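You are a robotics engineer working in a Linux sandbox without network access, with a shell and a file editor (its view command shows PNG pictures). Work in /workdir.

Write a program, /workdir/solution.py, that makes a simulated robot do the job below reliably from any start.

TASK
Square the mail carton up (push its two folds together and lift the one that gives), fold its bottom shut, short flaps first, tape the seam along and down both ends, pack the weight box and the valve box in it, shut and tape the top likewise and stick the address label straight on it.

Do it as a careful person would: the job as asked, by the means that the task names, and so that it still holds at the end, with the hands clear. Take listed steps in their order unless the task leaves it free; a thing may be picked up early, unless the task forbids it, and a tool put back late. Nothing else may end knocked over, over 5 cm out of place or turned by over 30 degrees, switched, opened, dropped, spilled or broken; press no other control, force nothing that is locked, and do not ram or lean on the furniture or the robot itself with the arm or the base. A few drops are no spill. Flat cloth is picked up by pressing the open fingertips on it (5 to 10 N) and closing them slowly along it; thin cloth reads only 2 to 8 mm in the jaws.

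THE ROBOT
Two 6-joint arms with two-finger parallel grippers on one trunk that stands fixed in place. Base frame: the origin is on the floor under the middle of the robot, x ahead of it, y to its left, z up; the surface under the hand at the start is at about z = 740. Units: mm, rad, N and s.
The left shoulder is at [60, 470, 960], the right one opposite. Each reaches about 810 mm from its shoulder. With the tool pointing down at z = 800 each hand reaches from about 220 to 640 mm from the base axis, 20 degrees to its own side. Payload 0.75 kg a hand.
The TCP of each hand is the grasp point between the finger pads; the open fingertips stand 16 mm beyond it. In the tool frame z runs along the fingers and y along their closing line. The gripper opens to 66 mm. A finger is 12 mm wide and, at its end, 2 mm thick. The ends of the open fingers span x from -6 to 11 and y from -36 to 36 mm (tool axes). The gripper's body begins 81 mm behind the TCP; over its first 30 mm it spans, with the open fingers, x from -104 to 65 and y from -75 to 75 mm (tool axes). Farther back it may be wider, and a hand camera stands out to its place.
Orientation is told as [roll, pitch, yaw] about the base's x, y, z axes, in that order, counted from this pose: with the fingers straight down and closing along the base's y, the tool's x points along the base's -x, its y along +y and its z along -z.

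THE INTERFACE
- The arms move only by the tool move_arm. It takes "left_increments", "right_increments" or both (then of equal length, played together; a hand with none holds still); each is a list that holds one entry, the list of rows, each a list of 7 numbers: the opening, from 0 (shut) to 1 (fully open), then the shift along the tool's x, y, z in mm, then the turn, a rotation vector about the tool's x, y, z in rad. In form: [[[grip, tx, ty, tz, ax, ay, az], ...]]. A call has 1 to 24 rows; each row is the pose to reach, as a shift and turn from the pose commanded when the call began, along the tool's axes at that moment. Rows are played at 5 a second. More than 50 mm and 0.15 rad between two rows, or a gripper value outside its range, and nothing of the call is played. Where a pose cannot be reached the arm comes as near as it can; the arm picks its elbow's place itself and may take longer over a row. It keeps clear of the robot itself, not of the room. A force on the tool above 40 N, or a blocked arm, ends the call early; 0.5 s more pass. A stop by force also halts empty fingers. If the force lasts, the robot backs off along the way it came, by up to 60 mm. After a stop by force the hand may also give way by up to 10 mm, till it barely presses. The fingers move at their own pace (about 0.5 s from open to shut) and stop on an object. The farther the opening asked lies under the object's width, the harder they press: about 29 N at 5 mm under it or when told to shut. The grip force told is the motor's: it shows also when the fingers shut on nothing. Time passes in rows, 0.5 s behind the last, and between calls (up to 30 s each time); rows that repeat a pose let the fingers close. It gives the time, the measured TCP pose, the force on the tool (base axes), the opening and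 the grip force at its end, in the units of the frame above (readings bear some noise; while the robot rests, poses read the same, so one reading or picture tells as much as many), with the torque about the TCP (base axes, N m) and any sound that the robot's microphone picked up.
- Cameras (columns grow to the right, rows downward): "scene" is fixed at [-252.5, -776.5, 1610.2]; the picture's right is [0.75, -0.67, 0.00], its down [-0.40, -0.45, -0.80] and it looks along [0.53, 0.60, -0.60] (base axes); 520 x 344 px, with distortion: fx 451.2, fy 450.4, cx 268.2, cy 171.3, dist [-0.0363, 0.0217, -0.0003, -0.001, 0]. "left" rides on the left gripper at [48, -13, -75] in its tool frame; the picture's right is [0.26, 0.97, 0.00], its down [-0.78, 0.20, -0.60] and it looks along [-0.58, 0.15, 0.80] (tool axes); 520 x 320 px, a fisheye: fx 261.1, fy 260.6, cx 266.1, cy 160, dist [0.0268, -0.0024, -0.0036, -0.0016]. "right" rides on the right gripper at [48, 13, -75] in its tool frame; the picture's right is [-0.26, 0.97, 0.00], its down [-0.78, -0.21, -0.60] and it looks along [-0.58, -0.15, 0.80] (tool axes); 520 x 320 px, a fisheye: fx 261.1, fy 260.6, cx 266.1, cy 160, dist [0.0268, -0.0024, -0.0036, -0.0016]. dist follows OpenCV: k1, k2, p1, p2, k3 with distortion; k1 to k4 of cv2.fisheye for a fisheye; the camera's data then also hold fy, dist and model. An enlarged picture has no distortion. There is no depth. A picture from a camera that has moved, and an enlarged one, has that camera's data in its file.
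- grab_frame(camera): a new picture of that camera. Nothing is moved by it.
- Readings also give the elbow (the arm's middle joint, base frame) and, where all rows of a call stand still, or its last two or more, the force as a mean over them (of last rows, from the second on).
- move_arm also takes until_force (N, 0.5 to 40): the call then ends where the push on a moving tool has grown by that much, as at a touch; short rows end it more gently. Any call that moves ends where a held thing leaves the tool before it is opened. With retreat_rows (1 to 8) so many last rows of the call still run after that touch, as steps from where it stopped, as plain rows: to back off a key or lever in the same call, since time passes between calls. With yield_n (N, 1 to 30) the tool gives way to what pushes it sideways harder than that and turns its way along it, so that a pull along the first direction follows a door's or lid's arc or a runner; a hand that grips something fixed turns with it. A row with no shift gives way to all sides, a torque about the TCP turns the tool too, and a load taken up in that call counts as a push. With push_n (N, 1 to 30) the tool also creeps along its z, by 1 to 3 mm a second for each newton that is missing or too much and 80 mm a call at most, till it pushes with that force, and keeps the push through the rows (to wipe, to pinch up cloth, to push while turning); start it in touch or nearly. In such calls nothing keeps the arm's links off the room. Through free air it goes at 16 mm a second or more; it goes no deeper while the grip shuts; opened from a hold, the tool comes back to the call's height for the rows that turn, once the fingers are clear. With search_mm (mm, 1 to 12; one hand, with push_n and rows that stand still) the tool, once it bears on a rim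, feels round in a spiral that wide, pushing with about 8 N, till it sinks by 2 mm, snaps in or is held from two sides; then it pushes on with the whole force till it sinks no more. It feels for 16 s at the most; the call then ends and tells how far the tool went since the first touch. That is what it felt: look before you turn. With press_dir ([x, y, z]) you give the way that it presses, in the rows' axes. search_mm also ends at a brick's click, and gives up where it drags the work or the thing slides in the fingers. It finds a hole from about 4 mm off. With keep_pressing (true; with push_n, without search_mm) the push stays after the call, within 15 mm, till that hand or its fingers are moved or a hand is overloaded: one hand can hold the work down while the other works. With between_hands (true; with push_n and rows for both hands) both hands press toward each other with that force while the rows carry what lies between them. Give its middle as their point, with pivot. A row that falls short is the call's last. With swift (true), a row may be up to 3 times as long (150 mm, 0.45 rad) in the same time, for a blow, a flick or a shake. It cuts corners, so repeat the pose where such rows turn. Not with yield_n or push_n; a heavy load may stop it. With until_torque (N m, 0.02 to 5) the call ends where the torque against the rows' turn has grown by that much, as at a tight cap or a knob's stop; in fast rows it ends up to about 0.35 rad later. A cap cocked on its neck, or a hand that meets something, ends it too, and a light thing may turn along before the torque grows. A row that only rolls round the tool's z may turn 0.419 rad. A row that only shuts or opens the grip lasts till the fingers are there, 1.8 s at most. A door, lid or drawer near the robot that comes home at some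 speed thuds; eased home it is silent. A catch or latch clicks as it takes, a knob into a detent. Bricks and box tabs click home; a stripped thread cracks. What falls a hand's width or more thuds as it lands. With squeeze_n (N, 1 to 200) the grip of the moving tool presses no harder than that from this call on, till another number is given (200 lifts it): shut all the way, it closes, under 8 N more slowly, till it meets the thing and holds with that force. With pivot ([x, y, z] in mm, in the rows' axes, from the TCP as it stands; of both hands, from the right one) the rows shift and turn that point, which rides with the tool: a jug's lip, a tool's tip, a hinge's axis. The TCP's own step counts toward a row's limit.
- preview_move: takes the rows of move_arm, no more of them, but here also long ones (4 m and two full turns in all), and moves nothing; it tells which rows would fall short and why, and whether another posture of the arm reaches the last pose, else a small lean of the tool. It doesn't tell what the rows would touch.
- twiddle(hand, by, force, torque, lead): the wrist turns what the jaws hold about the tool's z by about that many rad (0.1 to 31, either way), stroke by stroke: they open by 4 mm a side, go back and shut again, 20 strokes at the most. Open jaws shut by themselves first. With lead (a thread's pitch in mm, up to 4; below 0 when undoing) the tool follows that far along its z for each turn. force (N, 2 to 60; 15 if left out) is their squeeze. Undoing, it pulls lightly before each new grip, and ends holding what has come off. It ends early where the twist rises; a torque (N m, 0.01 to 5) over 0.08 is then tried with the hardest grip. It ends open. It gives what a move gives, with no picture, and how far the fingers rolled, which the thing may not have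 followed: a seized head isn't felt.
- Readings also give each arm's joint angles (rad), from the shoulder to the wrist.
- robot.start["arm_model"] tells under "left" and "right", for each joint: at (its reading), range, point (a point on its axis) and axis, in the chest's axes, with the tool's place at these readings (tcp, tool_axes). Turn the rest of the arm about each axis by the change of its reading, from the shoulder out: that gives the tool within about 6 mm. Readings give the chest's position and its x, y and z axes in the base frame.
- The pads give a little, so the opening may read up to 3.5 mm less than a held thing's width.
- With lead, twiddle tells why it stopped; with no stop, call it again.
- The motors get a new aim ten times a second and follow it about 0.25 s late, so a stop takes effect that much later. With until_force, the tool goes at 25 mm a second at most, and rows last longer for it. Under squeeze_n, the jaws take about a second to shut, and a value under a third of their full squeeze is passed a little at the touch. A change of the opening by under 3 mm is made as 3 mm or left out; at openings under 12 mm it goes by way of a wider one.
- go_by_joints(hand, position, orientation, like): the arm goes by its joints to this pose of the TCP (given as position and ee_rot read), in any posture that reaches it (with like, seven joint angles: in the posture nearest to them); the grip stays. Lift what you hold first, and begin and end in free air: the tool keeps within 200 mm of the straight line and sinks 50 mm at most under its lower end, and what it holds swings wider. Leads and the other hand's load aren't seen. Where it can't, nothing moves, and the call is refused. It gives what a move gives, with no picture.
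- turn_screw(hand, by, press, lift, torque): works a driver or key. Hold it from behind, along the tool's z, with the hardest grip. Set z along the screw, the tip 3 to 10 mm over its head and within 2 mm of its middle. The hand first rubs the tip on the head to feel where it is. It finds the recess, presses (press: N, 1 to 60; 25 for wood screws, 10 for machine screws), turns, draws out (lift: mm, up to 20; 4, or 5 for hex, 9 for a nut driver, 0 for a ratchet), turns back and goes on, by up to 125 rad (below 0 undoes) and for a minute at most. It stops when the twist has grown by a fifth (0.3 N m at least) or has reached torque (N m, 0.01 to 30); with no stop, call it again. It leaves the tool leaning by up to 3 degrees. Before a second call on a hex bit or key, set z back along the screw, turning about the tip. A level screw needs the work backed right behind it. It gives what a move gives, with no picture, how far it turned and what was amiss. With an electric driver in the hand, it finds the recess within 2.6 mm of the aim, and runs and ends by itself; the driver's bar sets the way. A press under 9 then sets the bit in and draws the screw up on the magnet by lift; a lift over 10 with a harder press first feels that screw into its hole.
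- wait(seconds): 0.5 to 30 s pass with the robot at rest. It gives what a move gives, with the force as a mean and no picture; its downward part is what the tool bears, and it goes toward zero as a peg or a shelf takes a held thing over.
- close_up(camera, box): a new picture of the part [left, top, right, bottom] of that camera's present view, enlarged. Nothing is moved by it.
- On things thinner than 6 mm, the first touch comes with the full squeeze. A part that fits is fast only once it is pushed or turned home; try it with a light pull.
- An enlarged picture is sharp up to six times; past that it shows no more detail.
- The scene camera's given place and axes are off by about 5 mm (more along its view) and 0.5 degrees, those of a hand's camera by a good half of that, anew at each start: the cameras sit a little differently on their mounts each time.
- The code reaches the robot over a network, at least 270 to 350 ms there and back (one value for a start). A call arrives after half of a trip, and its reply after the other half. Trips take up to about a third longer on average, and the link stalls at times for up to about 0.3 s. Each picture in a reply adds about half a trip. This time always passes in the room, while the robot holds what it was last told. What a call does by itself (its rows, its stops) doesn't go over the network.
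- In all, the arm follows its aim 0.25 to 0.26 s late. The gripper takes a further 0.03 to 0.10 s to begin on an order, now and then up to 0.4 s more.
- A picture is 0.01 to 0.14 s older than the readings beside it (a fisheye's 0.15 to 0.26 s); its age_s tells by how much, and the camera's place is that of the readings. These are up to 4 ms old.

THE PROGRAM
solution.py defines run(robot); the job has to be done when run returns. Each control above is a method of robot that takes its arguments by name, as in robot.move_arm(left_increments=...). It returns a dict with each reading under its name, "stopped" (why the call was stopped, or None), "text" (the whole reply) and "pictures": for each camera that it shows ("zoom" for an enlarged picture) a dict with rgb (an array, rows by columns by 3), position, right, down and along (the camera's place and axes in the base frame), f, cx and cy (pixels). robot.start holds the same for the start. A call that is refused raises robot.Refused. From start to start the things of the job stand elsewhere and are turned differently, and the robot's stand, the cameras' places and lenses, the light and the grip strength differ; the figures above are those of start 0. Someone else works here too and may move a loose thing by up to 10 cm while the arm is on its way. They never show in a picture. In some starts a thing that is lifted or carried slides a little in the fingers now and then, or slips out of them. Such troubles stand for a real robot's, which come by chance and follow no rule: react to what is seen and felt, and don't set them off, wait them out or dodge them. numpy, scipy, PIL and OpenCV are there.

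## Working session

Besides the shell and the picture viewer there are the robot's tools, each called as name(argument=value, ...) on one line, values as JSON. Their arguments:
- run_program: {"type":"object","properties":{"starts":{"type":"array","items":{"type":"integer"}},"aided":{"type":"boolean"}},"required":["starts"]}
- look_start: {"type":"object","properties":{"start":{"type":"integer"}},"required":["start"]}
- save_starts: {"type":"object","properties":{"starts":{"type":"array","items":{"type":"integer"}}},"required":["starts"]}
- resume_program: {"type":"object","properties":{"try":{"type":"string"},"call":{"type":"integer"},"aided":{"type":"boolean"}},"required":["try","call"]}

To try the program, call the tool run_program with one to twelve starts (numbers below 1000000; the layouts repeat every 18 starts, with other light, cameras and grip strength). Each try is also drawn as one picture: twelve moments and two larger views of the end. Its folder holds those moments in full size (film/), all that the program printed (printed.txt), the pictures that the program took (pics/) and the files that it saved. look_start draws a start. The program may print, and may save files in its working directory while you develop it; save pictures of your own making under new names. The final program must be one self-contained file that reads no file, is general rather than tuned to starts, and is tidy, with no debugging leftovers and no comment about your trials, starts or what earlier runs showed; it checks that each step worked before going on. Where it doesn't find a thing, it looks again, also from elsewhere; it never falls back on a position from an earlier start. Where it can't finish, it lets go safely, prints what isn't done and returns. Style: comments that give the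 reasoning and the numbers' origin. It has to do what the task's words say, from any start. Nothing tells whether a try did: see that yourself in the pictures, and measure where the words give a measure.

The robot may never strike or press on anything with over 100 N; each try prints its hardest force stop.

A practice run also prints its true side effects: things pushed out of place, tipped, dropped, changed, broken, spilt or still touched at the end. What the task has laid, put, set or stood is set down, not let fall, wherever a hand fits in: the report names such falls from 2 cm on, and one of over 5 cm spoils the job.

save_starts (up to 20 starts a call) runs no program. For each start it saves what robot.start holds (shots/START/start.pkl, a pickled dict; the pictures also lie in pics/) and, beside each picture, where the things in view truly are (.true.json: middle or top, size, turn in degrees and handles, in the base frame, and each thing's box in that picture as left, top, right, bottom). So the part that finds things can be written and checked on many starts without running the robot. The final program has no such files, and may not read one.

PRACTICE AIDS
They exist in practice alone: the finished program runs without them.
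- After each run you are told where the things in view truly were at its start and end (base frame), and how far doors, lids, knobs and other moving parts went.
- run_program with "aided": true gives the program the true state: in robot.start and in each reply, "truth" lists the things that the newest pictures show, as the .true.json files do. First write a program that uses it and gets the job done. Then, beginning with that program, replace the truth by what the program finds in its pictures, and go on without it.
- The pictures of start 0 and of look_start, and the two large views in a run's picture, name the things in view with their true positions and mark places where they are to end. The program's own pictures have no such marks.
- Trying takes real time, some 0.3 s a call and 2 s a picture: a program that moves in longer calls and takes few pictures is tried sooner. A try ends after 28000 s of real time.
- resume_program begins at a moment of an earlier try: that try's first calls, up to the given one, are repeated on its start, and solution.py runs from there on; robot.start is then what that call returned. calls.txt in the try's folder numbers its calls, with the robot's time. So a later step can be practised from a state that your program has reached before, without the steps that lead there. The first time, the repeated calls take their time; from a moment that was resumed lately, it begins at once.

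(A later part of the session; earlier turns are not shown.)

```bash
cd /workdir && ls -la . src tools
```

```text
.:
total 416
drwxr-xr-x  9 agent agent   4096 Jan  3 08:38 .
drwxr-xr-x 22 root  root    4096 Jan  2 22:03 ..
drwxr-xr-x  2 agent agent   4096 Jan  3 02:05 cal
-rw-r--r--  1 agent agent 301194 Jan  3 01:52 cal.pkl
-rw-r--r--  1 agent agent   1912 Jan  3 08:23 exp.py
-rw-r--r--  1 agent agent   9161 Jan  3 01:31 lib0.py
-rw-r--r--  1 agent agent  13474 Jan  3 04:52 lib1.py
drwxr-xr-x  2 agent agent   4096 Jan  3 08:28 pics
drwxr-xr-x 88 agent agent   4096 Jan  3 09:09 runs
drwxr-xr-x 20 agent agent   4096 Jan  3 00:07 shots
-rw-r--r--  1 agent agent  14061 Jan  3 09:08 solution.py
drwxr-xr-x  2 agent agent   4096 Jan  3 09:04 src
drwxr-xr-x  3 agent agent   4096 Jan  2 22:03 start0
-rw-r--r--  1 agent agent  14368 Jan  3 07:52 steps.py
-rw-r--r--  1 agent agent    176 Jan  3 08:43 t.py
drwxr-xr-x  2 agent agent   4096 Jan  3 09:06 tools

src:
total 84
drwxr-xr-x 2 agent agent  4096 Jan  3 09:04 .
drwxr-xr-x 9 agent agent  4096 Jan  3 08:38 ..
-rw-r--r-- 1 agent agent 13444 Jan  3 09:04 1_core.py
-rw-r--r-- 1 agent agent 14005 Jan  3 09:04 2_see.py
-rw-r--r-- 1 agent agent  5280 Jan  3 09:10 3_things.py
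-rw-r--r-- 1 agent agent 22016 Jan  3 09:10 4_paths.py
-rw-r--r-- 1 agent agent  1921 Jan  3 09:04 5_job.py
-rw-r--r-- 1 agent agent  4926 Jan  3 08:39 dev.py

tools:
total 132
drwxr-xr-x 2 agent agent 4096 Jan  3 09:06 .
drwxr-xr-x 9 agent agent 4096 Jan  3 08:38 ..
-rwxr-xr-x 1 agent agent 2697 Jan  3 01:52 calfit.py
-rwxr-xr-x 1 agent agent 2043 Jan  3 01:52 calmodel.py
-rwxr-xr-x 1 agent agent 2095 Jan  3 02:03 calmodel2.py
-rwxr-xr-x 1 agent agent  881 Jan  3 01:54 calstart.py
-rwxr-xr-x 1 agent agent  764 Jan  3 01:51 calview.py
-rw-r--r-- 1 agent agent 1008 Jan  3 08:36 colours.py
-rw-r--r-- 1 agent agent 3385 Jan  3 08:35 design.py
-rwxr-xr-x 1 agent agent 3440 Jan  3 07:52 dry.py
-rw-r--r-- 1 agent agent 1920 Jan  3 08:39 dry0.py
-rw-r--r-- 1 agent agent  112 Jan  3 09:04 fake.py
-rwxr-xr-x 1 agent agent 1154 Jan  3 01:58 fric.py
-rw-r--r-- 1 agent agent 1168 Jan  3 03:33 hand.py
-rwxr-xr-x 1 agent agent  381 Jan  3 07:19 hp.sh
-rwxr-xr-x 1 agent agent  316 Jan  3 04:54 last.sh
-rw-r--r-- 1 agent agent 1710 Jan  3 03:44 layouts.py
-rwxr-xr-x 1 agent agent  953 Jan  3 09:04 mk.py
-rwxr-xr-x 1 agent agent  642 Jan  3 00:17 mont.py
-rw-r--r-- 1 agent agent 1877 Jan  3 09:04 off.py
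-rwxr-xr-x 1 agent agent  671 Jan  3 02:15 plot.py
-rw-r--r-- 1 agent agent  341 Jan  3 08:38 poses.py
-rw-r--r-- 1 agent agent 1072 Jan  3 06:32 rect.py
-rw-r--r-- 1 agent agent 2011 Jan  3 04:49 stiff.py
-rw-r--r-- 1 agent agent  860 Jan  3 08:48 t1.py
-rw-r--r-- 1 agent agent 1589 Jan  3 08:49 t2.py
-rw-r--r-- 1 agent agent 1327 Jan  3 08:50 t3.py
-rw-r--r-- 1 agent agent 1436 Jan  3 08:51 t4.py
-rw-r--r-- 1 agent agent  598 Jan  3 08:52 t5.py
-rw-r--r-- 1 agent agent  688 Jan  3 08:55 t6.py
-rw-r--r-- 1 agent agent 1035 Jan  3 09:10 t7.py
-rw-r--r-- 1 agent agent 1149 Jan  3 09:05 t8.py
-rw-r--r-- 1 agent agent  293 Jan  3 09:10 t9.py
```

```bash
cd /workdir && cat src/1_core.py
```

```text
"""Squares up, packs, tapes and labels the mail carton with two soft arms.

Units are mm, rad, N and s, in the base frame, unless a name or comment says degrees.
The file has four parts: the arms, the vision, the shapes of the things, and the job.
"""
from collections import namedtuple
from functools import lru_cache
from itertools import product

import cv2
import numpy as np
from scipy.ndimage import map_coordinates
from scipy.spatial import cKDTree
from scipy.spatial.transform import Rotation

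TABLE = 740.0
SIDE = {'left': 1, 'right': -1}
ZERO = np.zeros(3)
UP = np.array([0.0, 0.0, 1.0])


class Trouble(Exception):
    """A step did not go as planned."""


def check(ok, what):
    if not ok:
        raise Trouble(what)


def vec(*v):
    return np.array(v, float)


def unit(v):
    return v / np.linalg.norm(v, axis=-1, keepdims=True)


def rx(a):
    c, s = np.cos(a), np.sin(a)
    return np.array([[1, 0, 0], [0, c, -s], [0, s, c]])


def ry(a):
    c, s = np.cos(a), np.sin(a)
    return np.array([[c, 0, s], [0, 1, 0], [-s, 0, c]])


def rz(a):
    c, s = np.cos(a), np.sin(a)
    return np.array([[c, -s, 0], [s, c, 0], [0, 0, 1]])


def turn(v):
    return Rotation.from_rotvec(v).as_matrix()


def turn_of(R):
    return Rotation.from_matrix(R).as_rotvec()


# ---------------------------------------------------------------------------- the arms

DOWN = np.diag([-1.0, 1.0, -1.0])     # tool axes with the fingers down, closing along y
TIP = vec(0, 0, 16)                   # the fingertips' middle in the tool frame
# Links and ranges are those of robot.start["arm_model"].
UPPER, CRANK = np.hypot(60, 300), np.arctan2(60, 300)
FOREARM, HAND = 300, 200
LOW = vec(-3.054, -1.815, 0.035, -3.054, -1.833, -3.054)
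HIGH = vec(3.054, 1.222, 3.107, 3.054, 2.199, 3.054)
FLANGE = ry(np.pi / 2)
STIFF = vec(140, 225, 225, 100, 135, 30)   # N m/rad, measured by pressing on the table

# Where a hand is to be: TCP, tool axes, opening (None keeps it) and the force it is to exert.
Aim = namedtuple('Aim', 'p R grip push', defaults=(None, ZERO))


class Arm:
    """Kinematics and state of one arm.

    The few degrees by which the hand lies off its reading behave like a constant offset in each
    joint. `cal` holds those six offsets, the shoulder's shift, and the turn and shift of the hand
    camera on its mount; `SPREAD` is how far off each may be expected to be.
    """
    SPREAD = np.r_[[0.04] * 6, [5] * 3, [0.006] * 3, [3] * 3]

    def __init__(self, name):
        self.name, self.side = name, SIDE[name]
        self.shoulder = vec(60, 470 * self.side, 960)
        self.cal = np.zeros(15)
        self.bias = np.zeros(6)       # what is left of the joints' lag, learnt in free air
        self.grip = 1.0

    def chain(self, q):
        """Nominal TCP and tool axes, and each joint's axis and a point on it."""
        waist = rz(q[0])
        fore = waist @ ry(q[1] + q[2] - np.pi / 2)
        rolled = fore @ rx(q[3])
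        R = rolled @ ry(q[4]) @ rx(q[5]) @ FLANGE
        elbow = self.shoulder + waist @ ry(q[1]) @ vec(60, 0, 300)
        wrist = elbow + FOREARM * fore[:, 0]
        axes = np.array([UP, waist[:, 1], waist[:, 1], fore[:, 0], rolled[:, 1], R[:, 2]])
        points = np.array([self.shoulder, self.shoulder, elbow, wrist, wrist, wrist])
        return wrist + HAND * R[:, 2], R, axes, points

    def solve(self, p, R, near=None):
        """Nominal joints for a pose: the wrist posture nearest to `near`, else the less twisted."""
        w = p - HAND * R[:, 2] - self.shoulder
        d = np.linalg.norm(w)
        if not 40 < d < UPPER + FOREARM - 0.01:
            return None
        q1 = np.arctan2(w[1], w[0])
        q2 = np.arccos(w[2] / d) - np.arccos((UPPER**2 + d * d - FOREARM**2) / (2 * UPPER * d)) - CRANK
        q3 = np.pi - np.arccos((UPPER**2 + FOREARM**2 - d * d) / (2 * UPPER * FOREARM)) + CRANK
        M = (rz(q1) @ ry(q2 + q3 - np.pi / 2)).T @ R @ FLANGE.T
        bend = np.arccos(np.clip(M[0, 0], -1, 1))
        if near is not None and bend < 0.06:      # straight wrist: the forearm keeps its roll
            M = rx(-near[3]) @ M
            q5 = np.arctan2(-M[2, 0], M[0, 0])
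            M = ry(-q5) @ M
            return vec(q1, q2, q3, near[3], q5, np.arctan2(M[2, 1], M[1, 1]))
        both = [vec(q1, q2, q3, np.arctan2(s * M[1, 0], -s * M[2, 0]), s * bend,
                    np.arctan2(s * M[0, 1], s * M[0, 2])) for s in (1, -1)]
        if near is None:
            return min(both, key=lambda q: abs(q[3]) + 0.3 * abs(q[5]) + 9 * (margin(q) < 0.1))
        return min(both, key=lambda q: np.abs(q - near)[3:].sum())

    def pose(self, q):
        """True TCP and tool axes at the joint readings q."""
        p, R = self.chain(q + self.cal[:6])[:2]
        return p + self.cal[6:9], R

    def joints(self, aim, near=None):
        """Joint readings at which the hand truly is at the aim."""
        q = self.solve(aim.p - self.cal[6:9], aim.R, None if near is None else near + self.cal[:6])
        return None if q is None else q - self.cal[:6]

    def place(self, view):
        """True place and axes of the hand camera when it took the view."""
        p, R = self.pose(view.q)
        return p + R @ (view.origin + self.cal[12:]), R @ turn(self.cal[9:12]) @ view.axes

    def give(self, q, push):
        """How far the soft joints must be told past q for the fingertips to exert `push`."""
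        p, R, axes, points = self.chain(q)
        return np.einsum('ij,ij->i', axes, np.cross(p + R @ TIP - points, push)) / 1000 / STIFF

    def lag(self, q, sense):
        """Where the joints come to rest off their command, given the sense each last moved in.

        Friction holds a joint back and the links' weight sags shoulder and elbow; the numbers
        (kg, and mrad per N m) are fitted to commands against readings in free air.
        """
        _, R, axes, points = self.chain(q)
        hand = points[3] + 90 * R[:, 2] - 15 * R[:, 0]
        masses = ((0.8, hand), (0.6, points[3]), (0.9, points[2]))
        shoulder, elbow = (axes[j] @ np.cross(sum(m * (c - points[j]) for m, c in masses), UP) * 9.81e-3
                           for j in (1, 2))
        friction = vec(3.4, 8 + 1.4 * abs(shoulder), 8, 4.3, 4, 4.8)
        return -(sense * friction + vec(0, 2.45 * shoulder, 1.15 * elbow, 0, 0, 0)) / 1000

    def read(self, reply):
        name = self.name
        self.told = (np.array(reply[name + '_position']),
                     Rotation.from_euler('xyz', reply[name + '_ee_rot']).as_matrix() @ DOWN)
        q = np.delete(reply[name + '_joint angles'], 2)       # the third of the seven is fixed
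        q = q * (vec(-1, 1, 1, -1, 1, -1) if self.side > 0 else 1)
        fine = self.solve(*self.told, q)                      # the pose has more digits
        self.now = fine if fine is not None and np.abs(fine - q).max() < 0.02 else q
        self.p, self.R = self.pose(self.now)
        self.gap = reply[name + '_finger_gap']

    def restart(self, stopped):
        """Takes the arm as it stands for its aim. After a stop the robot does the same."""
        self.q, self.sense, self.push = self.now.copy(), np.zeros(6), ZERO
        self.sent = self.told if stopped else self.chain(self.q - self.lag(self.q, self.sense) - self.bias)[:2]

    @property
    def aim(self):
        return Aim(*self.pose(self.q), self.grip, self.push)


def margin(q):
    """How far the joints are from the ends of their ranges."""
    return -1.0 if q is None else np.minimum(q - LOW, HIGH - q).min()


class Rig:
    """Moves both arms to true poses in the base frame."""

    def __init__(self, robot):
        self.robot = robot
        self.arms = {name: Arm(name) for name in SIDE}
        self.left, self.right = self.arms.values()
        self.take(robot.start)
        for arm in self.arms.values():
            arm.restart(False)
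            arm.sent = (arm.sent[0], DOWN)

    def take(self, reply):
        if 'left_position' in reply:
            for arm in self.arms.values():
                arm.read(reply)
        return reply

    def wait(self, seconds):
        self.take(self.robot.wait(seconds=seconds))

    def play(self, tracks, **options):
        """Plays, for each hand, a list of (joints, opening, push); the lists are equally long."""
        arms = [self.arms[name] for name in tracks]
        last = [(a.q + a.give(a.q, a.push), a.sense, a.sent) for a in arms]
        rows = []
        for points in zip(*tracks.values()):
            goal = []
            for a, (q, _, push), (before, sense, _) in zip(arms, points, last):
                q = q + a.give(q, push)
                sense = np.clip(sense + (q - before) / 0.002, -1, 1)
                goal.append((q, sense, a.chain(q - a.lag(q, sense) - a.bias)[:2]))
            legs = [(*old[2], new[2][0] - old[2][0], turn_of(old[2][1].T @ new[2][1]))
                    for old, new in zip(last, goal)]
            n = 1 + int(max(max(np.linalg.norm(d) / 49, np.linalg.norm(w) / 0.147) for _, _, d, w in legs))
            rows += [[((p + d * i / n, R @ turn(w * i / n)), new[1], *point)
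                      for (p, R, d, w), new, point in zip(legs, goal, points)] for i in range(1, n + 1)]
            last = goal
        for first in range(0, len(rows), 24):
            part = rows[first:first + 24]
            for k, a in enumerate(arms):
                p0, R0 = a.sent
                options[a.name + '_increments'] = [[
                    np.r_[grip, R0.T @ (p - p0), turn_of(R0.T @ R)].tolist()
                    for (p, R), _, _, grip, _ in (row[k] for row in part)]]
            reply = self.take(self.robot.move_arm(**options))
            for a, row in zip(arms, part[-1]):
                a.sent, a.sense, a.q, a.grip, a.push = row
                if reply['stopped']:
                    a.restart(True)
            check(not reply['stopped'], 'an arm was stopped on its way')

    def move(self, paths, step=20, twist=0.12, hold=0, **options):
        """Moves in straight lines through lists of aims, at most `step` mm and `twist` rad a row."""
        paths = {name: [path] if isinstance(path, Aim) else path for name, path in paths.items()}
        here = {name: self.arms[name].aim for name in paths}
        tracks = {name: [(self.arms[name].q,)] for name in paths}
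        for aims in zip(*paths.values()):
            legs = {name: (here[name], aim if aim.grip is not None else aim._replace(grip=here[name].grip),
                           turn_of(here[name].R.T @ aim.R)) for name, aim in zip(paths, aims)}
            n = int(np.ceil(max(max(np.linalg.norm(b.p - a.p) / step, np.linalg.norm(w) / twist,
                                    np.linalg.norm(b.push - a.push) / 4, 1) for a, b, w in legs.values())))
            for name, (a, b, w) in legs.items():
                for t in np.arange(1, n + 1) / n:
                    before = tracks[name][-1][0]
                    q = self.arms[name].joints(Aim(a.p + (b.p - a.p) * t, a.R @ turn(w * t)), before)
                    check(margin(q) > 0.02 and np.abs(q - before).max() < 1, 'a place is out of reach')
                    tracks[name].append((q, b.grip, a.push + (b.push - a.push) * t))
                here[name] = b
        self.play({name: track[1:] + track[-1:] * hold for name, track in tracks.items()}, **options)

    def swing(self, name, way, grip):
        """Goes joint by joint, through free air, along a list of joint readings."""
        track = [self.arms[name].q]
        for q in way:
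            n = 1 + int(np.abs((q - track[-1]) / (0.07, 0.07, 0.07, 0.12, 0.12, 0.14)).max())
            track += list(np.linspace(track[-1], q, n + 1)[1:])
        self.play({name: [(q, grip, ZERO) for q in track[1:]]})
        self.arrive(name)

    def arrive(self, *names):
        """Near its own body the robot falls short without a word and counts on from there."""
        for name in names:
            arm = self.arms[name]
            aim, q = arm.aim, arm.q
            if np.linalg.norm(arm.p - aim.p) > 14 or np.linalg.norm(turn_of(arm.R.T @ aim.R)) > 0.06:
                arm.bias[:] = 0
                arm.restart(False)
                check(np.abs(q - arm.q).max() < 0.3, 'an arm fell short')
                self.play({name: [(arm.q + (q - arm.q) * t, arm.grip, ZERO) for t in (.25, .5, .75, 1)]})
                check(np.linalg.norm(arm.p - aim.p) < 14, 'an arm fell short')

    def settle(self, *names, within=1.5):
        """Works off what the hands stand off their aims. Only in free air: a touch would be learnt."""
        self.arrive(*names)
        for _ in range(4):
            tracks = {}
            for name in names:
                arm = self.arms[name]
                aim = arm.aim
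                if max(np.linalg.norm(arm.p - aim.p), 80 * np.linalg.norm(turn_of(arm.R.T @ aim.R))) < within:
                    continue
                error = arm.q - arm.now
                off = np.abs(error) > 0.0012 * within
                # A joint that has to turn back first crosses its friction band, which lag() adds.
                gain = np.where(np.sign(error) * arm.sense > 0.5, 0.9, 0.4)
                arm.bias = np.where(off, np.clip(arm.bias - gain * error, -0.025, 0.025), arm.bias)
                arm.sense = np.where(off, np.sign(error), arm.sense)
                tracks[name] = [(arm.q, arm.grip, arm.push)]
            if not tracks:
                return
            self.play(tracks)
```

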